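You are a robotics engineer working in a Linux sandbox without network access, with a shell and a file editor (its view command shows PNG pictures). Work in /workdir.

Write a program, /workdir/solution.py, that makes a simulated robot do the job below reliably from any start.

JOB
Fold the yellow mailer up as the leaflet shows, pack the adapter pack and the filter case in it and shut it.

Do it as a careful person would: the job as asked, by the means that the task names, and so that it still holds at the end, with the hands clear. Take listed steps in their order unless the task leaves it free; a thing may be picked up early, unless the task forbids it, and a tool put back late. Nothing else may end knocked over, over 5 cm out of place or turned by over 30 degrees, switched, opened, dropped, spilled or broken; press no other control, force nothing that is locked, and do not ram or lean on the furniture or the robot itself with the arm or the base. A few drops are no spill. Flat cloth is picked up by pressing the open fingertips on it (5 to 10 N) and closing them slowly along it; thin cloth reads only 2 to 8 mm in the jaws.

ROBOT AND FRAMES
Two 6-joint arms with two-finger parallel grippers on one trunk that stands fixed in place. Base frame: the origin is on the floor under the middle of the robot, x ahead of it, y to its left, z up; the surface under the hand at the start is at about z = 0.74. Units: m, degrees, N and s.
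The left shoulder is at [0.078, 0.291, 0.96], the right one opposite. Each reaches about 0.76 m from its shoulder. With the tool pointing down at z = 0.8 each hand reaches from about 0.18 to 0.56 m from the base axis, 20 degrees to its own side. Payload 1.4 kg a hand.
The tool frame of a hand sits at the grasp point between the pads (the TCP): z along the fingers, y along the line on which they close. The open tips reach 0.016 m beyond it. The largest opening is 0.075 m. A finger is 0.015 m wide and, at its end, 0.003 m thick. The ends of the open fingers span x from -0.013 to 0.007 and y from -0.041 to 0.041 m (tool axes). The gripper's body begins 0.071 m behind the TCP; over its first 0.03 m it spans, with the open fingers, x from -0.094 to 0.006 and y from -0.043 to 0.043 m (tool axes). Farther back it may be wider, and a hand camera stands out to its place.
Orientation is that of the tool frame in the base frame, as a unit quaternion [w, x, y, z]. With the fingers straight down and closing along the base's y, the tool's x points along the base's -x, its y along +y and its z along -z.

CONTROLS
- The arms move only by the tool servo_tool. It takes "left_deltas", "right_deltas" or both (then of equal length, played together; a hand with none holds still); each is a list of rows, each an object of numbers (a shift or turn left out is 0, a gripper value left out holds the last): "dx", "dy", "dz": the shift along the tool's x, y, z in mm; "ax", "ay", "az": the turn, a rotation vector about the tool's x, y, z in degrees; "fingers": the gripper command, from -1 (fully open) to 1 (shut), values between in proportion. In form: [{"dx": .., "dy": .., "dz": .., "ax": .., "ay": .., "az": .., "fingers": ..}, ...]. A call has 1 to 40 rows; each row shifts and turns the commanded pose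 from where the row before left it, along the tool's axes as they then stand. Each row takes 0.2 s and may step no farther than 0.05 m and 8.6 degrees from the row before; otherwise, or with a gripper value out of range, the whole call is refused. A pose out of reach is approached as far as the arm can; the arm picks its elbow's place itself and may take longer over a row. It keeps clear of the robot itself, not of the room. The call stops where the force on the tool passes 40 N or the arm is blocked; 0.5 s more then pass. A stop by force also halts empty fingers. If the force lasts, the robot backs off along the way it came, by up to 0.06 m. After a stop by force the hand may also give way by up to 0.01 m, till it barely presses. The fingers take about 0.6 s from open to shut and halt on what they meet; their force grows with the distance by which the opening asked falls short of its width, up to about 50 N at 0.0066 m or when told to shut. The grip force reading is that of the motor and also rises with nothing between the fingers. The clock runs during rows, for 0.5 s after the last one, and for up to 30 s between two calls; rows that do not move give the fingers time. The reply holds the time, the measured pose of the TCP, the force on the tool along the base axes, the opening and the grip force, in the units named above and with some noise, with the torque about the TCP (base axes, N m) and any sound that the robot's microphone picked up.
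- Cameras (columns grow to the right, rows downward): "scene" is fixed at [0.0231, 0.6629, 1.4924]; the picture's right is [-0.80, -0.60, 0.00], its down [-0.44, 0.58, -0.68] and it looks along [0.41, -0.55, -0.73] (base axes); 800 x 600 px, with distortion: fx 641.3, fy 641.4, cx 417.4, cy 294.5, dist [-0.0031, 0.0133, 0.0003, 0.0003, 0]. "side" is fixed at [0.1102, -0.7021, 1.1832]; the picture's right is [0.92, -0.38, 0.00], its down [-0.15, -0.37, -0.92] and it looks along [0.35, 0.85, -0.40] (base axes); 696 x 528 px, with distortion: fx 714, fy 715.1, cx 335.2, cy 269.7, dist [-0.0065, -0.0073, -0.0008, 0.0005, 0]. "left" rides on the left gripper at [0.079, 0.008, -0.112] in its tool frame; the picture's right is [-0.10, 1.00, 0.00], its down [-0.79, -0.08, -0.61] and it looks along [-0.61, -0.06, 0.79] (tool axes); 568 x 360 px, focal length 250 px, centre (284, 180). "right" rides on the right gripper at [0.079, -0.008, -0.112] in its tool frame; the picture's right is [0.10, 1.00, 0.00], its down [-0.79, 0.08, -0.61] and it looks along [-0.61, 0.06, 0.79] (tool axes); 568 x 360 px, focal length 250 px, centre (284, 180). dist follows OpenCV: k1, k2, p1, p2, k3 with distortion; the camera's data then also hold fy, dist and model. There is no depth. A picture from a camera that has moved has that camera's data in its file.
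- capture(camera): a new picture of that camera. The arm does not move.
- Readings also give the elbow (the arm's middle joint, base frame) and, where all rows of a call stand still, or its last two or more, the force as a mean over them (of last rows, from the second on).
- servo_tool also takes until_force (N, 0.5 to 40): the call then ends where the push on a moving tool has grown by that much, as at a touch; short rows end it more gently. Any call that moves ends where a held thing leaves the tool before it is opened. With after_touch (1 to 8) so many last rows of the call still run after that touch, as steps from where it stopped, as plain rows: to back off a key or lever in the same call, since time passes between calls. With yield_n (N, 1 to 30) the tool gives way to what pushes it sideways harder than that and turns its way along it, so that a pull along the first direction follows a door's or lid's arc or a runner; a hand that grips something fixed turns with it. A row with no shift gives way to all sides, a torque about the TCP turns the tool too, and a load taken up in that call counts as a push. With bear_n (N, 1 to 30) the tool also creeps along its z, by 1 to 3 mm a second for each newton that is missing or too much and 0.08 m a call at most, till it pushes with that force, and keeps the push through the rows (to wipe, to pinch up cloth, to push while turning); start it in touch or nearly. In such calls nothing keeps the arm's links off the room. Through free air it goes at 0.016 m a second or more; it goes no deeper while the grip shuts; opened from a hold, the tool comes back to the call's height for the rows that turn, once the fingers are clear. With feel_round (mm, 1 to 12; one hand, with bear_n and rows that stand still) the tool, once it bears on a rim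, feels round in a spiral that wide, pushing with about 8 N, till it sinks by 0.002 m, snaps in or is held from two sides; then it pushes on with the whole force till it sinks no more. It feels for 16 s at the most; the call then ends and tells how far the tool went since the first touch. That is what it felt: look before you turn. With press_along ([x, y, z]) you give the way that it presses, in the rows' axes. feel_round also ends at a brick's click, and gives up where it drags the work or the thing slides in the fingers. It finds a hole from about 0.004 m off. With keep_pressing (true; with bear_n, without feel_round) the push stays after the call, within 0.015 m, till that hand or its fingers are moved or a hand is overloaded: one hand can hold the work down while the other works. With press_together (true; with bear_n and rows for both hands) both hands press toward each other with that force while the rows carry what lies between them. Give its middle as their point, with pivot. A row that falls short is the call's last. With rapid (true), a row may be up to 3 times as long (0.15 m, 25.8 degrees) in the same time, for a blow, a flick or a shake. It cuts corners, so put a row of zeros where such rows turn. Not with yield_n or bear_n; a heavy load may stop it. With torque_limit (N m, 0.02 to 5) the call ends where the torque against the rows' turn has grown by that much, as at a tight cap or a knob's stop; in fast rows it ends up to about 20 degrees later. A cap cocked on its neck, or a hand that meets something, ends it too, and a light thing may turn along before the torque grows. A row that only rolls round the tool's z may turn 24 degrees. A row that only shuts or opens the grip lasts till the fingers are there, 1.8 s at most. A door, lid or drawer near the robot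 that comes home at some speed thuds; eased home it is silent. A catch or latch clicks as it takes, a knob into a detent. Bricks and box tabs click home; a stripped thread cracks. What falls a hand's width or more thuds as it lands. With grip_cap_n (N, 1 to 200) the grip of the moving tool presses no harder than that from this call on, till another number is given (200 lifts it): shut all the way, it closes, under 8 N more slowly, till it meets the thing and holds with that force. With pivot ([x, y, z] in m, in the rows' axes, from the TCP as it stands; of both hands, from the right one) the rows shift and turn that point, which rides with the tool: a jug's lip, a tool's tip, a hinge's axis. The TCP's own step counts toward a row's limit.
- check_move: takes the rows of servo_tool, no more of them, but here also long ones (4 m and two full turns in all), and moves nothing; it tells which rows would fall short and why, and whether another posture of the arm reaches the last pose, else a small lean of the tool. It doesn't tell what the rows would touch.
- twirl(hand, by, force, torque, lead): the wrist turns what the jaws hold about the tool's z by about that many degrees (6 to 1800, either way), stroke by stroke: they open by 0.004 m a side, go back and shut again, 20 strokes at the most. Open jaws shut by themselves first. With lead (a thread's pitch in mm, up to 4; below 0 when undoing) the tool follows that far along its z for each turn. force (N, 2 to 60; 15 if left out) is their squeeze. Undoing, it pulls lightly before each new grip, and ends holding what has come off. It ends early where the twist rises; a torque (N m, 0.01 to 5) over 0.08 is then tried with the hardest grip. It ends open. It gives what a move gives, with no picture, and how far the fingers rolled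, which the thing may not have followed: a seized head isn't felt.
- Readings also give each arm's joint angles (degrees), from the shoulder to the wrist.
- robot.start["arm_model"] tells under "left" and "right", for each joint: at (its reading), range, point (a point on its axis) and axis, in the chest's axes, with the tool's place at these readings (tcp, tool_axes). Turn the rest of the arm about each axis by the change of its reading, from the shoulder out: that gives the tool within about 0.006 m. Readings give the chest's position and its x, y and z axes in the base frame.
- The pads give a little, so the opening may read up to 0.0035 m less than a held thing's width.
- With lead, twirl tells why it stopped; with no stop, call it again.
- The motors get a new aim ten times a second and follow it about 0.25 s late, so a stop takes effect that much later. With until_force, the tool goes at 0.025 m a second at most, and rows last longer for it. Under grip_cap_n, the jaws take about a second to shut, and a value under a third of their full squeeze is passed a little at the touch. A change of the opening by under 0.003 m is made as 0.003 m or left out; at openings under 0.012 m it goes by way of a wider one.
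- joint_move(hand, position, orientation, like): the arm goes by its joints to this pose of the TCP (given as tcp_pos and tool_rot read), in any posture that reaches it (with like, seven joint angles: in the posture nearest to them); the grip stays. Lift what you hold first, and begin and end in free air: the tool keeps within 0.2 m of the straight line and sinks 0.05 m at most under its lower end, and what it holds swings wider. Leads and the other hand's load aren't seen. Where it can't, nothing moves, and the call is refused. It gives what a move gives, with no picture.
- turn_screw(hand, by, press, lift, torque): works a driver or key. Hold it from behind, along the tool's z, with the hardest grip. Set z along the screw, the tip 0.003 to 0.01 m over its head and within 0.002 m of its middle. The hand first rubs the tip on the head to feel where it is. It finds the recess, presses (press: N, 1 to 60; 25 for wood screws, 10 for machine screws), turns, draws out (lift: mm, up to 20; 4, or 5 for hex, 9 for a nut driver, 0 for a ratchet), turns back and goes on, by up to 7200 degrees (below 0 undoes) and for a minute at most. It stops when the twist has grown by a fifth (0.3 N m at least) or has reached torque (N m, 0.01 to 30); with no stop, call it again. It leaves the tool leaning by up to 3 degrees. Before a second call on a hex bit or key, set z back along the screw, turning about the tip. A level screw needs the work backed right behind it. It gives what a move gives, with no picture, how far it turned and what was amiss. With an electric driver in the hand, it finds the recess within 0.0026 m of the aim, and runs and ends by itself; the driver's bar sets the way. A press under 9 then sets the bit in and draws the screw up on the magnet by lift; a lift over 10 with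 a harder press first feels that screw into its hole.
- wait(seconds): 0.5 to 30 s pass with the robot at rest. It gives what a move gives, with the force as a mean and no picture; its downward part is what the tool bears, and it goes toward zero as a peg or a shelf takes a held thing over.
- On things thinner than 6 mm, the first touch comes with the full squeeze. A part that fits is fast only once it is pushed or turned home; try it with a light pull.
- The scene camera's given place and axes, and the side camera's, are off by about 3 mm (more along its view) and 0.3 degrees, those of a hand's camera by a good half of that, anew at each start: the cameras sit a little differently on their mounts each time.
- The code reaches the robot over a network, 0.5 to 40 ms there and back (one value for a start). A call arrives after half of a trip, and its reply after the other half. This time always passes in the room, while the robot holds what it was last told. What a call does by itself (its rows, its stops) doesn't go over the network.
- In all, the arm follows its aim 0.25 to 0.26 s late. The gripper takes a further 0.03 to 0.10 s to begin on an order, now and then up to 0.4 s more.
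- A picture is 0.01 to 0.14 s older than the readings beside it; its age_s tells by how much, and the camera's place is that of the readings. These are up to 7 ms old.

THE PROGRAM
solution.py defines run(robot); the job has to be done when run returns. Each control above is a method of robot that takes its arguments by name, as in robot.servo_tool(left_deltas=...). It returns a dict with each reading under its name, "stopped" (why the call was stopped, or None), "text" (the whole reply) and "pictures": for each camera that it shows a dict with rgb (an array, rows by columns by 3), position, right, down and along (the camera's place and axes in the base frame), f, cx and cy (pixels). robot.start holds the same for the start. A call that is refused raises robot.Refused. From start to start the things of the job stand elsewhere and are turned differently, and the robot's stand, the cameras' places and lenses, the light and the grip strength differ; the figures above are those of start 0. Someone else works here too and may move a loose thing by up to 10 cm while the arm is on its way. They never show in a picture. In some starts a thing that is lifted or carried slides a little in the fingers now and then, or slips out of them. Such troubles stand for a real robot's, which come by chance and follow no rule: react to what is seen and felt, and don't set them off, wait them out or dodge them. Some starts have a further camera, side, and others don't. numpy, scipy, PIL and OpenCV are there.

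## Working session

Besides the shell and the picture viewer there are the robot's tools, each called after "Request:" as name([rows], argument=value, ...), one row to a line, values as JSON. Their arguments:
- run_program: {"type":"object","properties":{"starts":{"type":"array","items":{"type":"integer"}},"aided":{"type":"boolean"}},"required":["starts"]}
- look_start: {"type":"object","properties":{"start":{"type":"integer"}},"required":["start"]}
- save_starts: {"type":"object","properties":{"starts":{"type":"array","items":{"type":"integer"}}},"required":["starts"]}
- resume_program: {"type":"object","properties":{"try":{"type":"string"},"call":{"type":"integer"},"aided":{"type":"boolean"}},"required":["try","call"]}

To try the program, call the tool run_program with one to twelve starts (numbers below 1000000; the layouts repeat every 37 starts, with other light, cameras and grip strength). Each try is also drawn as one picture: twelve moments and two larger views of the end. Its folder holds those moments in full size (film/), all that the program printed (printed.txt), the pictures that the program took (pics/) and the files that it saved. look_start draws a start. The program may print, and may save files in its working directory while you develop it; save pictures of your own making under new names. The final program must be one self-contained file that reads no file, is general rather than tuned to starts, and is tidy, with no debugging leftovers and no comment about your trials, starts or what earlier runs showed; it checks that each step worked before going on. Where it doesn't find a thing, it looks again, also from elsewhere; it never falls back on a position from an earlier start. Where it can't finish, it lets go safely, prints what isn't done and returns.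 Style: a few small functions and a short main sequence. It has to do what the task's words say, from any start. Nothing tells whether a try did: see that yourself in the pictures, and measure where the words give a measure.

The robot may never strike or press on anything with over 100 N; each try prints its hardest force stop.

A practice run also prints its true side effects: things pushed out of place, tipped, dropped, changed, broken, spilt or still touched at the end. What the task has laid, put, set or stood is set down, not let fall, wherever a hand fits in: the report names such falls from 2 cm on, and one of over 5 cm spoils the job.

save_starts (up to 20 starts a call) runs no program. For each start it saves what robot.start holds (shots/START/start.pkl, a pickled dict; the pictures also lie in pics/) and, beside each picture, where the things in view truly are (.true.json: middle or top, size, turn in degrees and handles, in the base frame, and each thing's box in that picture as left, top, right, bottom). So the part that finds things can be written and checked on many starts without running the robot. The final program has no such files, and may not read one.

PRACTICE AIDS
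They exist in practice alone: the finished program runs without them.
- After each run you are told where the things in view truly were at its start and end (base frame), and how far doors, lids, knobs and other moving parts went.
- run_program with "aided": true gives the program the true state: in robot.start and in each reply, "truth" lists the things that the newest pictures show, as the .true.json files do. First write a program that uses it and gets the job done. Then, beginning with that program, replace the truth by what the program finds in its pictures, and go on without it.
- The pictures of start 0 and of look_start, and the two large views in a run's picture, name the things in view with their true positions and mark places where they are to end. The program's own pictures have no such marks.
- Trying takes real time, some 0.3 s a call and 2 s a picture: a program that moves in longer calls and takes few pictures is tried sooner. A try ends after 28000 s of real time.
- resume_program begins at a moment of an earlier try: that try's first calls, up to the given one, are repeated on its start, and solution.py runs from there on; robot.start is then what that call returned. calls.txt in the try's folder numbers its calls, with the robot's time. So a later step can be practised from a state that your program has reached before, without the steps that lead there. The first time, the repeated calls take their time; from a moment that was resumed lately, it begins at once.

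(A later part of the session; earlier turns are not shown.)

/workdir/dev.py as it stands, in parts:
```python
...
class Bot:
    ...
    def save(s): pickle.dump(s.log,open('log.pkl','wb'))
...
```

View /workdir/runs/122_start3706/film.png

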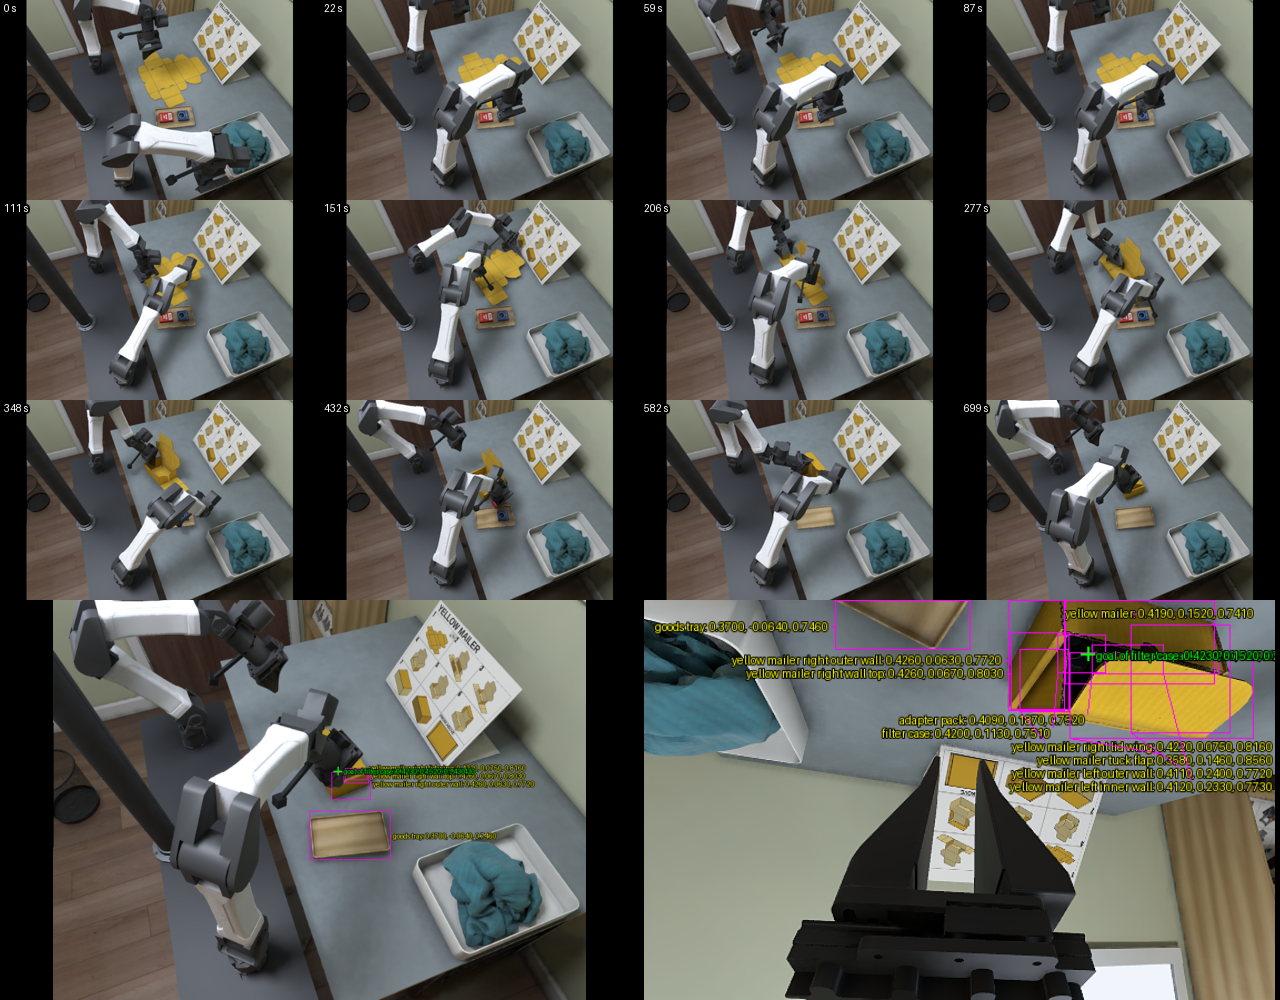

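```bash
cd /workdir && cat src/i_main.py && python -c "
from PIL import Image
import glob
d='runs/122_start3706/pics/'
names=['310_left','311_right','323_left','324_right','341_left','342_right','357_left','358_right','373_left','374_right']
W,H=568,360
im=Image.new('RGB',(W*2,H*5))
for i,n in enumerate(names):
    im.paste(Image.open(d+n+'.png').convert('RGB'),((i%2)*W,(i//2)*H))
im.save('/tmp/m.png')
"; tail -75 runs/122_start3706/calls.txt | cut -c1-200
```

```text
# ---------------------------------------------------------------- the job

def achieve(cell, what, done, act, *args, loose=(), tries=3, anywhere=False, passable=None):
    """Act, look, and act again until it is done; after the last try it has to be passable at least."""
    for _ in range(tries):
        if done():
            return
        if not anywhere and cell.fold['lid'] < 20:
            make_room(cell, 2.5)
        before = dict(cell.fold)
        try:
            act(cell, *args)
        except Failed as trouble:
            print(f'{what}: {trouble}')
            back_off(cell)
        survey(cell, loose, before)
    if not (passable or done)():
        raise Failed(f'could not {what}')


def slide(cell):
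    (move_box if cell.fold['front wall'] > 50 else move_blank)(cell)


def make_room(cell, leeway=1):
    achieve(cell, 'slide the mailer within reach', lambda: in_place(cell, leeway), slide, tries=10, anywhere=True,
            passable=lambda: in_place(cell, leeway + 1))


def lay_out(cell):
    find_blank(cell)
    cell.table = Table(calibrate(cell), cell.mailer)
    make_room(cell)
    calibrate(cell)


def raise_walls(cell):
    achieve(cell, 'fold the front wall', lambda: cell.fold['front wall'] > 78, fold_next_wall,
            loose=['front wall'] + EARS[::2], tries=12)
    achieve(cell, 'fold the back wall', lambda: cell.fold['back wall'] > 82, fold_next_wall, loose=WALLS + EARS, tries=6)


def fold_all_ears(cell):
    make_room(cell)
    for hand in (cell.right, cell.left):
        achieve(cell, f'fold the {hand.name} ears', lambda: ears_at(cell, hand) >= EAR_ANGLE, fold_ears, hand, loose=WALLS + EARS,
                tries=4, passable=lambda: ears_at(cell, hand) >= 72)


def lock_sides(cell):
    for hand in cell.hands:
        make_room(cell)
        achieve(cell, f'lock the {hand.name} side', lambda: hand.name in cell.locked, fold_side, hand,
                loose=[f'{hand.name} outer wall'])


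def pack_goods(cell):
    for name in GOODS:
        make_room(cell)
        achieve(cell, f'pack the {name}', lambda: is_packed(cell, name), pack, name, tries=4)


def fold_lid_flaps(cell):
    achieve(cell, 'fold the tuck flap', lambda: cell.fold['tuck flap'] > 50, fold_tuck, loose=LID)
    for hand, wing in zip(cell.hands, WINGS):
        achieve(cell, f'fold the {wing}', lambda: cell.fold[wing] > 87, fold_wing, hand, loose=LID)


def shut(cell):
    achieve(cell, 'shut the lid', lambda: cell.fold['lid'] > 84, shut_lid, loose=LID)


STEPS = [lay_out, raise_walls, fold_all_ears, lock_sides, pack_goods, fold_lid_flaps, shut]


def run(robot):
    cell = Cell(robot)
    for i, step in enumerate(STEPS):
        try:
            step(cell)
        except Exception as trouble:
            back_off(cell)
            print(f'Stopped: {trouble}. Not done:', ', '.join(s.__name__.replace('_', ' ') for s in STEPS[i:]))
            return
    print('The mailer is folded, packed and shut.')
257 523.5 s capture
258 523.6 s capture
259 529.3 s servo_tool
260 531.6 s servo_tool
261 533.6 s servo_tool
262 534.5 s servo_tool
263 537.9 s servo_tool
264 548.4 s wait
265 550.6 s servo_tool
266 552.5 s servo_tool
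267 553.2 s servo_tool
268 557.2 s servo_tool
269 557.2 s capture
270 557.2 s capture
271 562.5 s servo_tool
272 564.8 s servo_tool
273 566.8 s servo_tool
274 567.9 s servo_tool
275 571.1 s servo_tool
276 581.7 s wait
277 583.8 s servo_tool
278 586.1 s servo_tool
279 586.9 s servo_tool
280 590.8 s servo_tool
281 590.8 s capture
282 590.9 s capture
283 596.0 s servo_tool
284 598.2 s servo_tool
285 599.5 s servo_tool
286 600.5 s servo_tool
287 602.2 s servo_tool
288 603.3 s servo_tool
289 604.5 s servo_tool
290 605.4 s servo_tool
291 606.7 s servo_tool
292 608.3 s servo_tool
293 609.3 s servo_tool
294 610.2 s servo_tool
295 620.7 s wait
296 621.9 s servo_tool
297 625.1 s servo_tool
298 625.1 s capture
299 625.1 s capture
300 631.6 s servo_tool
301 633.5 s servo_tool
302 636.0 s servo_tool
303 637.0 s servo_tool
304 637.7 s servo_tool
305 639.1 s servo_tool
306 640.5 s servo_tool
307 641.6 s servo_tool
308 642.5 s servo_tool
309 643.5 s servo_tool
310 654.0 s wait
311 655.2 s servo_tool
312 658.4 s servo_tool
313 658.4 s capture
314 658.4 s capture
315 665.9 s servo_tool
316 667.8 s servo_tool
317 670.4 s servo_tool
318 671.3 s servo_tool
319 672.5 s servo_tool
320 673.5 s servo_tool
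321 674.8 s servo_tool
322 675.9 s servo_tool
323 676.9 s servo_tool
324 677.8 s servo_tool
325 688.3 s wait
326 689.4 s servo_tool
327 692.6 s servo_tool
328 692.6 s capture
329 692.7 s capture
330 697.1 s servo_tool
331 699.0 s servo_tool
```

View /tmp/m.png

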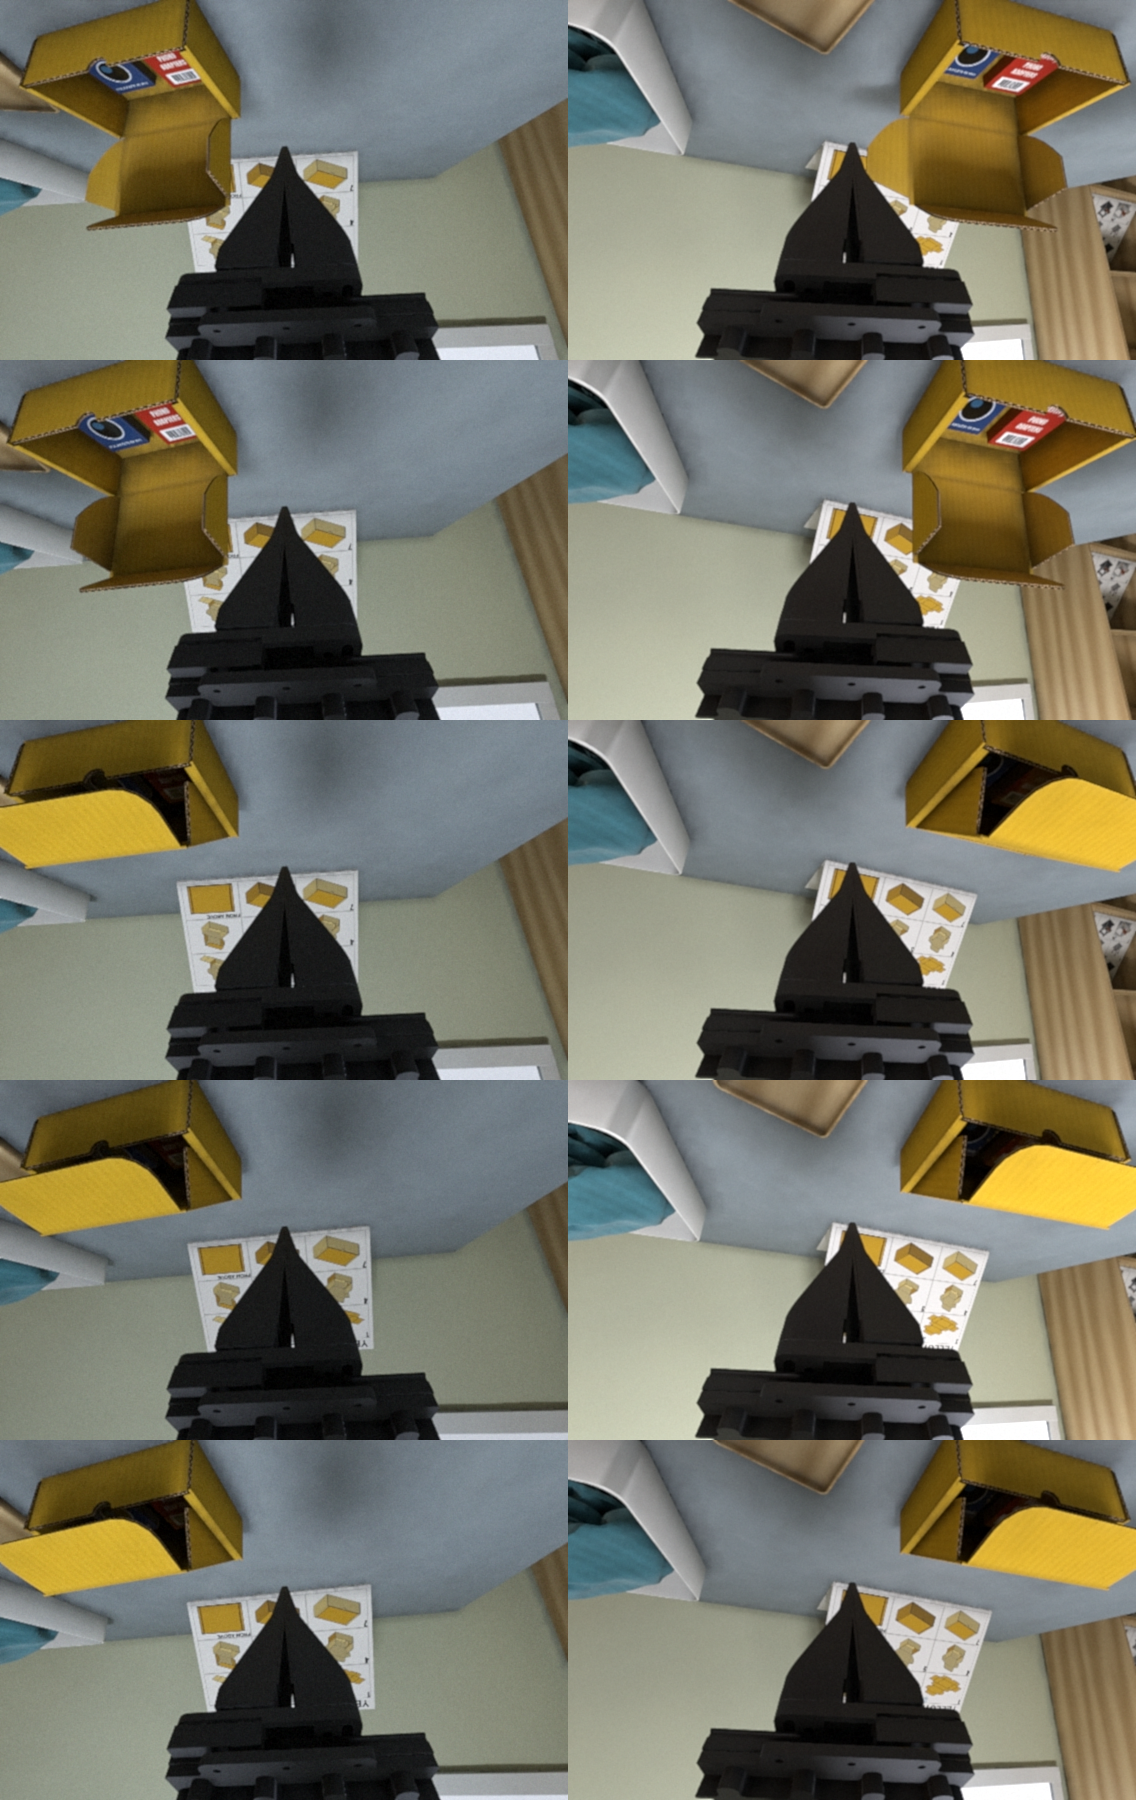

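```bash
cd /workdir && cat peek.py && cat dev2.py && cat sol_dev.py && ls
```

```text
import sys;sys.path.insert(0,'/workdir')
from dev2 import *
def run(robot):
    spy=Spy(robot)
    for c in ('scene','side','left','right'):
        try: spy.note(robot.capture(camera=c))
        except Exception as e: pass
    print(spy.state())
    for k in ('left_tcp_pos','right_tcp_pos','left_gripper_width','left_wrist_force'): print(k,robot.start.get(k))
"""development harness round final.py: truth, marks, resume"""
import os,sys,pickle,copy,time,traceback
import numpy as np
import final
from final import *
np.set_printoptions(precision=1,suppress=True,linewidth=220)
SHORT={n:''.join(w[0] for w in n.split()) for n in NAMES[1:]};SHORT['lid']='lid'
LONG={v:k for k,v in SHORT.items()}
class Spy:
    def __init__(s,robot):
        s.robot=robot;s.start=robot.start;s.Refused=robot.Refused;s.truth={};s.n=0;s.cell=None;s.now={};s.part=0;s.last=robot.start;s.log=open('log.txt','w');s.note(robot.start);s.t0=time.time()
    def note(s,r):
        for t in r.get('truth',[]): s.truth[t['name'].replace('yellow mailer ','')]=t
    def key(s):
        r=s.last;return np.r_[np.r_[r['left_tcp_pos'],r['right_tcp_pos'],r['left_gripper_width']/3,r['right_gripper_width']/3]*1000,r['left_joint angles'],r['right_joint angles']]
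    def mark(s,name):
        s.say(f'MARK {name} call {s.n} t={s.last["clock"]} real={time.time()-s.t0:.0f}')
        if os.environ.get('DRY'): return
        d={k:v for k,v in s.cell.__dict__.items() if k not in('robot','reply')}
        pickle.dump((s.key(),name,s.n,s.truth,d),open(f'/workdir/marks/{os.getpid()}_{time.time():.3f}.pkl','wb'))
    def restore(s):
        if s.start['clock']==0: return None
        best=3;got=None
        for f in sorted(os.listdir('/workdir/marks'),key=lambda f:f.split('_')[1]):
            e=pickle.load(open('/workdir/marks/'+f,'rb'));d=np.abs(e[0]-s.key()).sum()
            if d<best+.5: best=min(best,d);got=e
        assert got,'no mark here'
        s.n=got[2];s.truth={**got[3],**s.truth};s.cell.__dict__.update(got[4]);print('resumed at',got[1],s.n);return got[1]
    def say(s,*a,out=False):
        print(*a,file=s.log,flush=True)
        if out: print(*a)
    def place(s):
        m=s.truth.get('yellow mailer')
        return np.array([m['centre'][0]*1000,m['centre'][1]*1000,wrap(m['yaw']+90)]) if m else np.zeros(3)
    def state(s):
        if 'yellow mailer' not in s.truth: return ''
        m=s.truth['yellow mailer'];now={SHORT[n]:round(s.truth[n]['now']) for n in NAMES[1:] if n in s.truth}
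        now.update(M=(*s.place().round().astype(int).tolist(),round(m['centre'][2]*1000)-741,m.get('tilt')))
        for n in('adapter pack','filter case','goods tray'):
            if n in s.truth: t=s.truth[n];now[n[:3]]=(*[round(v*1000) for v in t['centre']],round(t['yaw']),t.get('tilt'))
        old=s.now;s.now=now
        return ' '.join(f'{k}={v}'.replace(' ','') for k,v in now.items() if old.get(k,0)!=v)
    def __getattr__(s,k):
        def call(**kw):
            r=getattr(s.robot,k)(**kw);s.n+=1;s.note(r)
            if 'left_tcp_pos' in r: s.last=r
            f=next(f for f in traceback.extract_stack()[::-1][1:] if f.name not in('move','send','look','wait','press','<listcomp>','<dictcomp>'))
            t='';c=s.cell
            if k=='servo_tool':
                c.reply=r
                for h in(c.left,c.right):
                    if h.name+'_deltas' in kw:
                        p=c.tip(h);o=(stop_of(inv(c.mailer.frame)@h.true(h.told),0,0)*h.mirror)[:3]
                        t+=f" {h.name[0].upper()}{p[:3].round().astype(int).tolist()}{(p[:3]-o).round().astype(int).tolist()}w{p[6]:.0f}F{np.round(r[h.name+'_wrist_force']).astype(int).tolist()}".replace(', ',',')
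            s.say(s.n,f'{f.name}:{f.lineno}'+t,k if k!='servo_tool' else '',s.state(),r.get('heard') or '')
            for e in r:
                if ('reach' in e or 'clear' in e) and k!='check_move': s.say('  !KEY',s.n,f.name,e[:5],str(r[e])[8:100],out=True)
            if r.get('stopped'): s.say('  !STOP',s.n,f.name,r['stopped'][:100],out=True)
            if k=='capture' and not os.environ.get('DRY'):
                pickle.dump(dict(pic=r['pictures'][kw['camera']],reply={a:b for a,b in s.last.items() if a not in('pictures','arm_model')},truth=dict(s.truth),cam=kw['camera'],where=f.name,
                    errors={h.name:h.errors for h in(c.left,c.right)},frame=c.mailer.frame,fold=dict(c.mailer.fold)),open(f'pic{s.n:03d}.pkl','wb'))
            return r
        return call
def watch(spy,name,after):
    f=getattr(final,name)
    def g(*a,**k):
        r=f(*a,**k);after(r,*a,**k);return r
    setattr(final,name,g)
def begin(robot):
    spy=Spy(robot);cell=Cell(spy);spy.cell=cell
    def located(r,P,guesses,loose):
        m,share=r;T=spy.truth
        spy.say(f'  seen {share:.2f} {outline_share(P,m):.2f}',place_of(m.frame),place_of(m.frame)-spy.place() if T else '',' '.join(f"{SHORT[n]}={m.fold[n]:.0f}"+(f"/{T[n]['now']:.0f}" if n in T else '') for n in loose))
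    watch(spy,'locate',located)
    def good(r,p,name):
        t=spy.truth.get(name);spy.say('  good',name[:3],r,np.array([t['centre'][0]*1000,t['centre'][1]*1000,t['yaw']+90]) if t else '')
    watch(spy,'see_good',good)
    watch(spy,'solve_errors',lambda r,S,f:spy.say(f'  solved {r[0]:.1f}',[len(v) for v in S.values()],place_of(r[1]),spy.place(),out=True))
    watch_steps(spy,cell)
    return spy,cell,spy.restore()
def guarded(f):
    def run(robot):
        try: f(*begin(robot))
        except Exception as e: print('ENDED',repr(e)[:150],[f'{t.name}:{t.lineno}' for t in traceback.extract_tb(e.__traceback__)][1:])
    return run
def job(spy,cell,res,stop=None):
    """the job, with a mark after each part"""
    for k,f in enumerate(final.STEPS):
        if res and k<res[0]: continue
        spy.part=k;f(cell);spy.mark((k+1,f.__name__))
        if f.__name__==stop: break
def watch_steps(spy,cell):
    f=final.achieve
    def achieve(cell,what,done,act,*a,**k):
        n=[0]
        def counted(*b): n[0]+=1;spy.say('ACT',what,n[0]);act(*b)
        try: f(cell,what,done,counted,*a,**k)
        finally:
            if n[0]>1+('front wall' in what): spy.say(f'{what} x{n[0]}',out=True)
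        if n[0] and spy.part>0: spy.mark((spy.part,what))
    final.achieve=achieve
class Free:
    def crowding(s,*a): return 0
def adopt(spy,cell,run):
    """take calibration from a logged run of the same start, and the state from the truth"""
    import glob
    d=pickle.load(open(sorted(glob.glob(f'/workdir/runs/{run}/pic*.pkl'))[-1],'rb'))
    for h in cell.hands: h.set_errors(d['errors'][h.name])
    for c in('scene','left','right'): spy.capture(camera=c)
    cell.mailer=Mailer(on_table(*spy.place()))
    cell.fold.update({n:spy.truth[n]['now'] for n in NAMES[1:] if n in spy.truth})
    cell.table=Free()
def raw(f):
    def run(robot):
        spy=Spy(robot);spy.restore=lambda:None
        import dev2;old=dev2.Spy;dev2.Spy=lambda r:spy
        try: f(*begin(robot)[:2])
        except Exception as e: print('ENDED',repr(e)[:150],[f'{t.name}:{t.lineno}' for t in traceback.extract_tb(e.__traceback__)][1:])
    return run
import sys;sys.path.insert(0,'/workdir')
from dev2 import *
run=guarded(job)
__pycache__
blank0.py
build.py
cal1.pkl
cal1.py
cal2.py
cal3.py
cal34.pkl
cal4.py
caps.pkl
caps.py
catches.py
core.py
dev.py
dev2.py
dry.py
dry2.py
e1.py
e2.py
ears.py
endstate.py
env.py
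feas.py
feas2.py
feas3.py
final.py
geo.py
gv.py
jumps.py
kin.py
lab.py
lib0.py
log.pkl
maps.pkl
marks
marks.pkl
old
p1.py
p10.py
p11.py
p12.py
p13.py
p14.py
p15.py
p16.py
p17.py
p18.py
p2.py
p3.py
p4.py
p5.py
p6.py
p7.py
p8.py
p9.py
peek.py
pics
plan.py
runs
shots
sight34.pkl
sol_dev.py
solution.py
sp.npy
src
start0
state.pkl
stiff.py
stubs.py
sub.py
t1.py
t2.py
t_cal.py
t_cmp.py
t_col.py
t_f0.py
t_f15.py
t_f15b.py
t_find.py
t_good.py
t_good2.py
t_good3.py
t_gr.py
t_lid.py
t_loc.py
t_map.py
t_maps.py
t_sur.py
t_up.py
t_view.py
t_yel.py
tab.py
top.py
tp.py
v
```

```bash
cd /workdir && cat src/a_model.py src/c_arms.py
```

```text
"""Fold the yellow mailer, pack the adapter pack and the filter case in it, and shut it.

The hand cameras see the flat blank from several sides, which gives both its place and the arms' errors.
Each step is then a series of stops in the mailer's frame, and is checked by fitting a model of the
folded card to new pictures. Lengths are in mm, angles in degrees and forces in N.
"""
import re

import cv2
import numpy as np
from scipy.ndimage import map_coordinates
from scipy.optimize import least_squares

X, Y, Z = np.eye(3)
TABLE = 740.0
CARD = 2.6
YELLOW = 0.54


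class Failed(Exception):
    """A step that did not work."""


# ---------------------------------------------------------------- geometry

def turn(axis, degrees):
    return cv2.Rodrigues(np.radians(np.asarray(axis, float) * degrees))[0]


def rotvec(R):
    return np.degrees(cv2.Rodrigues(R)[0].ravel())


def pose(p=(0, 0, 0), R=np.eye(3)):
    T = np.eye(4)
    T[:3, :3], T[:3, 3] = R, p
    return T


def inv(T):
    return pose(-T[:3, :3].T @ T[:3, 3], T[:3, :3].T)


def apply(T, points):
    return np.asarray(points, float) @ T[:3, :3].T + T[:3, 3]


def shift(v):
    """The pose for a shift and a rotation vector."""
    return pose(v[:3], turn(v[3:], 1))


def unshift(T):
    return np.r_[T[:3, 3], rotvec(T[:3, :3])]


def on_table(x, y, yaw):
    return pose((x, y, TABLE), turn(Z, yaw))


def place_of(T):
    return np.array([T[0, 3], T[1, 3], np.degrees(np.arctan2(T[1, 0], T[0, 0]))])


def wrap(degrees, period=360):
    return (degrees + period / 2) % period - period / 2


def way(degrees):
    return np.array([np.cos(np.radians(degrees)), np.sin(np.radians(degrees))])


def about(point, axis, degrees):
    R = turn(axis, degrees)
    return pose(point - R @ point, R)


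WORLD = on_table(0, 0, 0)


# ---------------------------------------------------------------- the blank
# Mailer frame: origin under the middle of the floor, x towards the lid, y to the left.

def whole(half):
    return half + [(x, -y) for x, y in half[::-1]]


def cut_panels():
    """name: (parent, a point on the crease, way out from the crease, outline)"""
    ear = [(59, 85), (59, 133), (63, 137.7), (99.5, 137.7), (113.8, 113), (115.5, 85)]
    panels = {
        'floor': (None, None, None, whole([(-56.5, 88.2), (56.5, 88.2)])),
        'front wall': ('floor', (-56.5, 0), -X,
                       whole([(-106.5, 1), (-109.7, 7.8), (-117.6, 11), (-117.6, 85), (-56.5, 85)])),
        'back wall': ('floor', (56.5, 0), X, whole([(56.5, 85), (117.5, 85)])),
        'lid': ('back wall', (117.5, 0), X, whole([(117.5, 77.3), (227.3, 77.3)])),
        'tuck flap': ('lid', (227.3, 0), X,
                      whole([(227.3, 72.7), (262, 72.6), (272.5, 69.2), (279, 62.7), (282.1, 53)]))}
    for side, s in (('left', 1), ('right', -1)):
        for name, parent, crease, outline in (
                ('front ear', 'front wall', 85, [(-x, y) for x, y in ear]),
                ('back ear', 'back wall', 85, ear),
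                ('outer wall', 'floor', 88.2, [(-57.5, 88.2), (-57.5, 149.3), (57.5, 149.3), (57.5, 88.2)]),
                ('wall top', f'{side} outer wall', 149.3, [(-54, 149.3), (-53.8, 156.2), (53.8, 156.2), (54, 149.3)]),
                ('inner wall', f'{side} wall top', 156.2, [(-53.8, 156.2), (-51, 215.9), (51, 215.9), (53.8, 156.2)]),
                ('lid wing', 'lid', 77.3, [(119.5, 77.3), (122.5, 88.5), (128, 98.3), (138.7, 110.2), (152.4, 120.4),
                                           (168, 129.3), (202.5, 129.3), (220.7, 77.3)])):
            panels[f'{side} {name}'] = (parent, (0, s * crease), s * Y, [(x, s * y) for x, y in outline])
    return panels


PANELS = cut_panels()
NAMES = list(PANELS)
WALLS = ['front wall', 'back wall']
BOX = {name: 82 if 'top' in name else 98 if 'inner' in name else 90 for name in NAMES if 'wall' in name or 'ear' in name}
VERTEX = np.array([(x, y, 0) for panel in PANELS.values() for x, y in panel[3]])
VERTEX_OWNER = np.array([i for i, panel in enumerate(PANELS.values()) for _ in panel[3]])
VERTEX_ENDS = np.flatnonzero(np.diff(VERTEX_OWNER)) + 1
CORNER = np.array([125, 225])


def flat_map():
    """The panel at each place of the flat blank, in half millimetres; -1 beside it."""
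    labels = np.full((900, 820), -1, np.int8)
    for i, (_, _, _, outline) in enumerate(PANELS.values()):
        cv2.fillPoly(labels, [np.round((outline + CORNER) * 32).astype(np.int32)], i, shift=4)
    return labels


LABELS = flat_map()


def panel_at(points):
    u, v = np.round((points[:, :2] + CORNER) * 2).astype(int).T
    return LABELS[v.clip(0, 899), u.clip(0, 819)]


def rim_points():
    """Points round each panel: panel, place, outward normal, and whether the card is cut there."""
    rows = []
    for i, (_, _, _, outline) in enumerate(PANELS.values()):
        P = np.c_[outline, np.zeros(len(outline))]
        Q = np.roll(P, -1, 0)
        sense = np.sign(np.cross(P, Q)[:, 2].sum())
        for a, b in zip(P, Q):
            length = np.linalg.norm(b - a)
            normal = sense * np.cross(b - a, Z) / length
            rows += [(i, *(a + (b - a) * t / length), *normal) for t in np.arange(3, length - 2.9, 4)]
    rows = np.array(rows)
    place, normal = rows[:, 1:4], rows[:, 4:]
    return rows[:, 0].astype(int), place, normal, panel_at(place + 0.8 * normal) < 0


OWNER, RIM, NORMAL, CUT = rim_points()


def panel_poses(fold):
    """Each panel's pose in the mailer frame; its own z = 0 is the middle of the card."""
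    poses = {'floor': pose((0, 0, CARD / 2))}
    for name in NAMES[1:]:
        parent, point, out, _ = PANELS[name]
        poses[name] = poses[parent] @ about(np.r_[point, 0], (out[1], -out[0], 0), fold[name])
    return np.array(list(poses.values()))


def carry(poses, owner, points):
    return np.einsum('nij,nj->ni', poses[owner, :3, :3], points) + poses[owner, :3, 3]


class Mailer:
    """Where the mailer lies and how far each crease is folded."""

    def __init__(self, frame, fold=None):
        self.frame = frame
        self.fold = dict(fold or dict.fromkeys(NAMES[1:], 0.0))

    def corners(self):
        return carry(self.frame @ panel_poses(self.fold), VERTEX_OWNER, VERTEX)

    def rim(self):
        """Points round all its panels, in its own frame."""
        return carry(panel_poses(self.fold), OWNER, RIM)


# ---------------------------------------------------------------- the arms

DOWN = np.diag([-1.0, 1, -1])
FLANGE = pose((166.3, 0, -44), np.array([[0, 0, 1.0], [0, 1, 0], [-1, 0, 0]]))
TIP = np.array([3.0, 0, 15])
ROOM = np.array([[-143, -83, 40, -82, 8, -112], [168, 113, 168, 82, 172, 112]])
STIFFNESS = np.array([350, 420, 160, 21, 21, 14.0])
OPEN = 75.0
AXES = 'dx', 'dy', 'dz', 'ax', 'ay', 'az', 'fingers'
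SHORTFALL = r'(left|right) hand out of reach.*?row (\d+):.*?short by ([\d.]+) m and ([\d.]+) degrees'


def forward(s, q):
    """The tool's pose for the joint angles of the left (s = 1) or right (s = -1) arm."""
    T = np.eye(4)
    for p, axis, angle in (((60, 300 * s, 960), -s * Z, q[0]), ((20, 0, 0), Y, q[1]), ((0, 0, 264), Y, q[2] - 90),
                           ((245, 0, 60), Y, q[3]), ((74, 0, 0), s * Z, q[4] - 90), ((0, 0, 0), -s * X, q[5])):
        T = T @ pose(p, turn(axis, angle))
    return T @ FLANGE


def joints(s, T):
    wrist = T @ inv(FLANGE)
    x, y, z = wrist[:3, 3] - (60, 300 * s, 960)
    swing = np.degrees(np.arctan2(y, x))
    R = turn(Z, -swing) @ wrist[:3, :3]
    aside = np.degrees(np.arcsin(np.clip(R[1, 0], -1, 1)))
    dip = wrap(np.degrees(np.arctan2(-R[2, 0], R[0, 0])) - 90) + 90
    R = (turn(Y, dip) @ turn(Z, aside)).T @ R
    r = np.hypot(x, y) - 20 - 74 * np.cos(np.radians(dip))
    h = z + 74 * np.sin(np.radians(dip))
    upper, fore = 264, np.hypot(245, 60)
    d = np.clip(np.hypot(r, h), 20, upper + fore - 0.01)
    shoulder = 90 - np.degrees(np.arctan2(h, r) + np.arccos((upper ** 2 + d * d - fore ** 2) / (2 * upper * d)))
    elbow = 180 - np.degrees(np.arccos((upper ** 2 + fore ** 2 - d * d) / (2 * upper * fore)) - np.arctan2(60, 245))
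    return np.array([-s * swing, shoulder, elbow, dip - shoulder - elbow + 90, 90 + s * aside,
                     -s * np.degrees(np.arctan2(R[2, 1], R[1, 1]))])


def within_reach(s, T, tip):
    """The joint angles that put the tip where this pose has it, with the tool leaning as little as may be."""
    def misfit(q):
        reached = forward(s, q)
        return np.r_[3 * (apply(reached, tip) - apply(T, tip)), rotvec(T[:3, :3].T @ reached[:3, :3])]

    q = joints(s, T)
    if (q == q.clip(*ROOM)).all():
        return q
    return least_squares(misfit, q.clip(ROOM[0] + 0.01, ROOM[1] - 0.01), bounds=ROOM, xtol=1e-4).x


def at(x, y, z, yaw=0, pitch=0, roll=0, gap=0, finger=0, push=0, fx=0, fy=0):
    """A stop of the left hand; the right hand takes its mirror image. The fingertips are at x, y, z:
    the middle between them, or the tip on the tool's +y (finger = 1) or -y (finger = -1) side.
    At yaw 0 the jaws close along y and the camera is on the -x side. pitch lowers the camera's side,
    roll lowers the -y side. gap is the opening, push the force downward, fx and fy that along x and y."""
    return np.array([x, y, z, yaw, pitch, roll, gap, finger, push, fx, fy], float)


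def changed(stop, **values):
    names = 'x y z yaw pitch roll gap finger push fx fy'.split()
    return np.array([values.get(name, old) for name, old in zip(names, stop)], float)


def above(stop, height):
    return changed(stop, z=stop[2] + height, push=0, fx=0, fy=0)


def behind(stop, distance):
    """The stop drawn back along the fingers."""
    return np.r_[stop[:3] - distance * tool_pose(stop)[:3, 2], stop[3:8], 0, 0, 0]


def carried(stop, T):
    """The stop, with its force, taken along by a rigid motion."""
    fx, fy, fz = T[:3, :3] @ (stop[9], stop[10], -stop[8])
    return changed(stop_of(T @ tool_pose(stop), stop[6], stop[7]), push=-fz, fx=fx, fy=fy)


def tool_pose(stop):
    R = turn(Z, stop[3]) @ turn(Y, -stop[4]) @ turn(X, stop[5]) @ DOWN
    return pose(stop[:3] - R @ (TIP + stop[7] * stop[6] / 2 * Y), R)


def stop_of(T, gap, finger):
    R = T[:3, :3] @ DOWN
    angles = np.degrees([np.arctan2(R[1, 0], R[0, 0]), np.arcsin(R[2, 0]), np.arctan2(R[2, 1], R[2, 2])])
    return at(*apply(T, TIP + finger * gap / 2 * Y), *angles, gap, finger)


class Hand:
    """One arm: what it was last told, and how its true poses differ from its readings."""
    DOUBT = np.array([1, 1, 1, 3, 3, 3, 15, 15, 15, 1, 1, 1, 1.5, 1.5, 1.5, 0.2, 0.2, 0.2])

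    def __init__(self, name, reply):
        self.name, self.s = name, 1 if name == 'left' else -1
        self.mirror = np.array([1, self.s, 1, self.s, 1, self.s, 1, self.s, 1, 1, self.s])
        self.set_errors(np.zeros(18))
        self.told = self.aim = self.reading(reply)
        self.gap = min(OPEN, reply[name + '_gripper_width'] * 1000)

    def set_errors(self, errors):
        """Six joint offsets, the shift of the arm's foot and that of the camera."""
        foot = pose((60, 300 * self.s, 900))
        self.errors, self.foot, self.mount = errors, foot @ shift(errors[6:12]) @ inv(foot), shift(errors[12:])

    def reading(self, reply):
        w, *v = reply[self.name + '_tool_rot']
        sine = np.linalg.norm(v)
        return pose(np.array(reply[self.name + '_tcp_pos']) * 1000,
                    turn(np.array(v) / sine, 2 * np.degrees(np.arctan2(sine, w))))

    def true(self, reading):
        return self.foot @ forward(self.s, joints(self.s, reading) + self.errors[:6])

    def place_camera(self, picture):
        picture.pose = self.true(picture.reading) @ self.mount @ picture.on_tool
        return picture

    def order(self, frame, stop):
        """What to tell the arm so that it comes to this stop and pushes as asked."""
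        tip = TIP + stop[7] * stop[6] / 2 * Y
        q = within_reach(self.s, inv(self.foot) @ frame @ tool_pose(stop), tip)
        if stop[8:].any():
            moved = np.array([apply(forward(self.s, q + 0.01 * e), tip) for e in np.eye(6)])
            levers = (moved - apply(forward(self.s, q), tip)) / np.radians(0.01) / 1000
            q = q + np.degrees(levers @ frame[:3, :3] @ (stop[9], stop[10], -stop[8]) / STIFFNESS)
        return forward(self.s, q - self.errors[:6])

    def path(self, frame, stops, speed):
        """Orders, one for each row, that lead through the stops."""
        stops = np.atleast_2d(stops) * self.mirror
        here = stop_of(inv(frame) @ self.true(self.told), self.gap, stops[0, 7])
        rows = []
        for there in stops:
            short = wrap(here[3] - there[3])
            for way_round in (short, short - 360 * np.sign(short)):
                here[3] = there[3] + way_round
                orders = [self.order(frame, stop) for stop in np.linspace(here, there, 9)]
                if abs(np.diff([joints(self.s, order)[5] for order in orders])).max() < 120:
                    break
            steps = np.array([unshift(inv(a) @ b) for a, b in zip(orders, orders[1:])])
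            seconds = 8 * max(np.linalg.norm(steps[:, :3], axis=1).max() / speed,
                              np.linalg.norm(steps[:, 3:], axis=1).max() / 41, abs(there[6] - here[6]) / 800)
            line = np.linspace(here, there, 2 + int(seconds / 0.2))[1:]
            rows += [(self.order(frame, stop), stop[6]) for stop in line]
            here = there.copy()
        return rows

    def row(self, order, gap):
        step = unshift(inv(self.told) @ order)
        step = np.round(step / max(1, np.linalg.norm(step[:3]) / 49.5, np.linalg.norm(step[3:]) / 8.55), 2)
        self.told, self.aim, self.gap = self.told @ shift(step), order, gap
        values = np.r_[step, np.clip(1 - 2 * gap / OPEN, -1, 1)]
        return dict(zip(AXES, values.tolist()))


class Cell:
    """The robot and what is known of the things before it."""

    def __init__(self, robot):
        self.robot, self.reply = robot, robot.start
        self.hands = self.left, self.right = Hand('left', self.reply), Hand('right', self.reply)
        self.mailer = Mailer(WORLD)
        self.table, self.clicks, self.dragged_from = None, 0, []
        self.locked, self.inside, self.laid = set(), {}, set()

    @property
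    def fold(self):
        return self.mailer.fold

    def other(self, hand):
        return self.right if hand is self.left else self.left

    def move(self, plans, speed=240, frame=None, may_slip=False, **options):
        """Lead each hand through its stops, given in the mailer frame unless another is named.
        The joints' friction alone can trip the force stop, so the move is given up only if that repeats."""
        frame = self.mailer.frame if frame is None else frame
        paths = {hand: hand.path(frame, stops, speed) for hand, stops in plans.items()}
        hitches = trips = 0
        while any(paths.values()):
            count = min(40, max(map(len, paths.values())))
            done = self.send({hand: (path + [path[-1] if path else (hand.aim, hand.gap)] * count)[:count]
                              for hand, path in paths.items()}, options)
            stopped = self.reply['stopped']
            if stopped and not (may_slip and 'left the tool' in stopped):
                trips += 1
                if trips > 2 or 'the force on the tool' not in stopped:
                    raise Failed(f'the arm stopped: {stopped}')
            paths = {hand: paths.get(hand, [])[done:] for hand in (self.hands if stopped else paths)}
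            astray = [hand for hand, path in paths.items() if not path and abs(unshift(inv(hand.told) @ hand.aim)).max() > 1]
            if astray and hitches < 4:
                hitches += 1
                paths.update({hand: [(hand.aim, hand.gap)] for hand in astray})
        if any(abs(unshift(inv(hand.told) @ hand.aim)).max() > 10 for hand in plans):
            raise Failed('a pose is out of reach')

    def send(self, paths, options):
        """One call of rows. Keeps track of what each arm holds to afterwards, and gives the number of rows done."""
        told = {hand: [hand.told] for hand in paths}
        rows = {hand.name + '_deltas': [] for hand in paths}
        for hand, path in paths.items():
            for order, gap in path:
                rows[hand.name + '_deltas'].append(hand.row(order, gap))
                told[hand].append(hand.told)
            done = len(path)
        self.reply = self.robot.servo_tool(**rows, **options)
        self.clicks += 'click' in str(self.reply.get('heard'))
        if self.reply['stopped']:
            for hand in self.hands:
                hand.told = hand.reading(self.reply)
            return int(re.search(r'row (\d+)|$', self.reply['stopped'])[1] or done)
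        shortfalls = {name: [float(v) for v in values] for name, *values in re.findall(SHORTFALL, self.reply['text'])}
        done = min([done] + [int(values[0]) for values in shortfalls.values()])
        for hand, poses in told.items():
            _, metres, degrees = shortfalls.get(hand.name, (0, 0, 0))
            step = unshift(inv(poses[done - 1]) @ poses[done])
            length = np.linalg.norm(step[:3]) + 2 * np.linalg.norm(step[3:]) + 1e-6
            hand.told = poses[done - 1] @ shift(step * max(1 - (1000 * metres + 2 * degrees) / length, 0))
        return done

    def can_reach(self, hand, stops, frame):
        """Ask the robot whether the hand can follow these stops."""
        orders = [order for order, _ in hand.path(frame, stops, 240)]
        orders = [hand.told] + orders[::-1 - len(orders) // 40][::-1]
        rows = [dict(zip(AXES, unshift(inv(a) @ b).tolist())) for a, b in zip(orders, orders[1:])]
        return 'fall short' not in self.robot.check_move(**{hand.name + '_deltas': rows})['text']

    def wait(self, seconds):
        self.reply = self.robot.wait(seconds=seconds)

    def gap(self, hand):
        return min(OPEN, self.reply[hand.name + '_gripper_width'] * 1000)

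    def tip(self, hand, finger=0, frame=None):
        """Where the hand's fingertips are, in the terms of its stops."""
        T = inv(self.mailer.frame if frame is None else frame) @ hand.true(hand.reading(self.reply))
        return stop_of(T, self.gap(hand), finger * hand.s) * hand.mirror

    def look(self, hand):
        """A picture from the hand's camera, with the camera's true pose. The hand rests in free air,
        so its reading also shows whether the track of its orders has been lost."""
        picture = Picture(self.robot.capture(camera=hand.name)['pictures'][hand.name])
        picture.reading = hand.reading(self.reply)
        if abs(unshift(inv(hand.told) @ picture.reading)).max() > 5:
            hand.told = picture.reading
        picture.on_tool = inv(picture.reading) @ picture.pose
        return hand.place_camera(picture)


def park(cell, *hands):
    """Take these hands out of the way, to their own sides."""
    middle = 0.8 * cell.mailer.frame[1, 3]
    cell.move({hand: [at(340, 330 + hand.s * middle, 200, gap=hand.gap)] for hand in hands}, frame=WORLD)


def back_off(cell):
    """Let go of the card and draw both hands back and up."""
    for hand in cell.hands:
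        here = cell.tip(hand, frame=WORLD)
        here = changed(here, gap=min(OPEN, here[6] + 20))
        back = behind(here, np.clip(220 - here[2], 0, 70))
        stops = [here, here, back, changed(back, z=max(back[2], 200))]
        for _ in range(3):
            try:
                cell.move({hand: stops}, speed=120, frame=WORLD, may_slip=True)
                break
            except Failed:
                stops = stops[-1:]


def press(cell, hand, stop, height=40, frame=None):
    """Come down on the flat card and push on it. Gives the height at which the finger feels it."""
    cell.move({hand: [above(stop, height), above(stop, 8)]}, frame=frame)
    cell.move({hand: [above(stop, 0), above(stop, 0), stop, stop]}, speed=50, frame=frame)
    return np.clip(cell.tip(hand, stop[7], frame)[2], CARD - 5, CARD + 2)
```

```bash
cd /workdir && cp sol_dev.py solution.py
```

```text
(no output)
```

Request:
run_program(starts=[3706], aided=true)

```text
start 3706: the program ran to its end; ended at 635 s after 312 calls; force stops 0; side effects: none; picture: runs/123_start3706/film.png
truly, at the start (base frame, m): yellow mailer middle [0.401, 0.219, 0.741], turned -87.0 degrees; adapter pack middle [0.326, -0.053, 0.753], turned 76.0 degrees; yellow mailer inside top [0.405, 0.219, 0.743], turned -87.0 degrees; filter case middle [0.414, -0.075, 0.752], turned 76.0 degrees; yellow mailer front wall middle [0.314, 0.214, 0.741], turned to 0.0 degrees (shut 90.0, open 0.0); yellow mailer left front ear middle [0.309, 0.324, 0.741], turned to -0.0 degrees (shut 90.0, open 0.0); yellow mailer left outer wall middle [0.394, 0.338, 0.741], turned to -0.0 degrees (shut 90.0, open 0.0); yellow mailer right front ear middle [0.321, 0.105, 0.741], turned to -0.0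 degrees (shut 90.0, open 0.0); yellow mailer left wall top middle [0.392, 0.372, 0.741], turned to 0.0 degrees (shut 90.0, open 0.0); yellow mailer right outer wall middle [0.407, 0.1, 0.741], turned to -0.0 degrees (shut 90.0, open 0.0); yellow mailer left inner wall middle [0.391, 0.405, 0.741], turned to 0.0 degrees (shut 90.0, open 0.0); yellow mailer back wall middle [0.488, 0.224, 0.741], turned to -0.0 degrees (shut 90.0, open 0.0); yellow mailer left back ear middle [0.48, 0.334, 0.741], turned to 0.0 degrees (shut 90.0, open 0.0); yellow mailer right wall top middle [0.409, 0.067, 0.741], turned to 0.0 degrees (shut 90.0, open 0.0); yellow mailer right back ear middle [0.492, 0.114, 0.741], turned to 0.0 degrees (shut 90.0, open 0.0); yellow mailer right inner wall middle [0.411, 0.033, 0.741], turned to 0.0 degrees (shut 90.0, open 0.0)
truly, at the end (base frame, m): yellow mailer middle [0.404, 0.147, 0.741], turned -81.0 degrees; adapter pack middle [0.397, 0.183, 0.752], turned 100.0 degrees; yellow mailer inside top [0.408, 0.148, 0.743], turned -81.0 degrees; filter case middle [0.407, 0.111, 0.751], turned 101.0 degrees; yellow mailer right wall top middle [0.417, 0.063, 0.803], turned to 82.4 degrees (shut 90.0, open 0.0); yellow mailer left wall top middle [0.39, 0.232, 0.803], turned to 83.5 degrees (shut 90.0, open 0.0); yellow mailer left front ear middle [0.359, 0.227, 0.771], turned to 89.5 degrees (shut 90.0, open 0.0); yellow mailer right front ear middle [0.385, 0.058, 0.771], turned to 89.5 degrees (shut 90.0, open 0.0); goods tray middle [0.37, -0.064, 0.746], turned 76.0 degrees; yellow mailer right outer wall middle [0.418, 0.06, 0.772], turned to 89.6 degrees (shut 90.0, open 0.0); yellow mailer right lid wing middle [0.416, 0.071, 0.778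], turned to 89.0 degrees (shut 90.0, open 0.0); yellow mailer left outer wall middle [0.39, 0.235, 0.772], turned to 89.6 degrees (shut 90.0, open 0.0); yellow mailer right inner wall middle [0.416, 0.067, 0.773], turned to 96.8 degrees (shut 90.0, open 0.0); yellow mailer left lid wing middle [0.392, 0.222, 0.778], turned to 94.0 degrees (shut 90.0, open 0.0); yellow mailer left inner wall middle [0.391, 0.228, 0.773], turned to 95.8 degrees (shut 90.0, open 0.0); yellow mailer right back ear middle [0.448, 0.068, 0.77], turned to 89.5 degrees (shut 90.0, open 0.0)
truly, parts that move: yellow mailer front wall turns from 90 (shut) to 0 (open) degrees: 0 at the start, -0.6 to 138.5 on the way, 89.2 at the end; yellow mailer left front ear turns from 90 (shut) to 0 (open) degrees: -0 at the start, -7.5 to 141.9 on the way, 89.5 at the end; yellow mailer left outer wall turns from 90 (shut) to 0 (open) degrees: -0 at the start, -0 to 90.4 on the way, 89.6 at the end; yellow mailer right front ear turns from 90 (shut) to 0 (open) degrees: -0 at the start, -7.5 to 141.2 on the way, 89.5 at the end; yellow mailer left wall top turns from 90 (shut) to 0 (open) degrees: 0 at the start, -0.4 to 99 on the way, 83.5 at the end; yellow mailer right outer wall turns from 90 (shut) to 0 (open) degrees: -0 at the start, -0.3 to 90.4 on the way, 89.6 at the end; yellow mailer left inner wall turns from 90 (shut) to 0 (open) degrees: 0 at the start, 0 to 100.5 on the way, 95.8 at the end; yellow mailer back wall turns from 90 (shut) to 0 (open) degrees: -0 at the start, -0.2 to 155.7 on the way, 91.2 at the end
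  solved 3.2 [5, 5] [399.5 220.6   3.1] [401. 219.   3.]
  solved 2.3 [5, 5] [399.1 221.6  10.7] [400. 222.  11.]
fold the front wall x3
```

```bash
cd /workdir && cp peek.py solution.py && grep -n "shut_lid\|seen" runs/123_start3706/log.txt | tail -20
```

```text
298:  seen 0.39 0.85 [390.7 146.7  11. ] [-2.3 -0.3  1. ] 
307:  seen 0.38 0.78 [391.6 145.4   9.8] [-1.4 -1.6 -0.2] 
326:  seen 0.44 0.78 [399.3 145.3   9.7] [-0.7 -0.7 -0.3] lid=0/-1 tf=68/66 llw=-2/0 rlw=-2/0
341:  seen 0.40 0.75 [399.4 145.6  10.1] [-1.6  0.6  0.1] lid=0/-1 tf=68/66 llw=96/94 rlw=-1/0
356:  seen 0.41 0.74 [400.6 148.   10.4] [-0.4 -1.   0.4] lid=-1/-1 tf=69/66 llw=97/94 rlw=90/87
360:296 shut_lid:1447 L[53,-46,201][0,-1,0]w48F[-8,3,-3] R[75,108,50][1,-2,4]w0F[2,0,0]   
361:297 shut_lid:1449 R[65,60,46][1,0,0]w0F[4,1,0]   
362:298 shut_lid:1450 L[50,-44,164][-5,0,1]w48F[-8,2,2]  lid=0 tf=107 M=(401,149,10,1,0) fil=(406,112,752,102,0) 
363:299 shut_lid:1451 L[41,-45,162][-3,-1,1]w30F[2,-2,5]  lid=2 tf=111 M=(402,149,10,0,0) fil=(406,112,751,102,0) 
364:300 shut_lid:1454 L[-1,-44,142][3,-2,3]w30F[2,-2,4]  bw=91 lid=25 tf=115 
365:301 shut_lid:1454 L[-16,-43,121][2,-1,2]w29F[1,-1,3]  lid=41 tf=121 rlw=88 
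366:302 shut_lid:1454 L[-24,-44,99][0,-2,2]w29F[-1,0,6]  lid=57 tf=120 M=(404,149,11,0,0) ada=(396,184,752,103,0) fil=(409,112,751,103,0) 
367:303 shut_lid:1454 L[-26,-43,81][0,-1,1]w32F[-5,1,4]  bw=90 lid=70 tf=116 M=(408,149,11,0,0) ada=(399,185,752,102,0) fil=(412,113,751,102,0) 
368:304 shut_lid:1457 L[-38,-45,75][5,-2,3]w35F[0,3,3]  bw=91 lid=76 tf=101 rlw=89 M=(406,148,10,0,0) ada=(398,184,752,101,0) fil=(410,111,751,102,0) 
369:305 shut_lid:1457 L[-43,-44,71][7,-2,2]w42F[-2,1,2]  lid=82 tf=97 
370:306 shut_lid:1457 L[-47,-44,63][8,-2,1]w54F[-2,2,3]  fw=89 lid=89 tf=90 fil=(410,111,751,101,0) 
371:307 shut_lid:1457 L[-51,-43,61][7,-4,1]w54F[-1,1,4]  lid=91 tf=88 M=(404,147,9,0,0) ada=(397,183,752,100,0) fil=(407,111,751,101,0) 
372:308 shut_lid:1458 wait  
373:309 shut_lid:1460 L[-51,-43,143][0,2,-1]w54F[-1,1,-2] R[76,140,69][0,0,-1]w0F[9,2,-3]  lwt=84 
377:  seen 0.44 0.92 [402.4 146.9   8.9] [-1.6 -0.1 -0.1] lid=90/91 tf=122/88 llw=94/94 rlw=90/89
```

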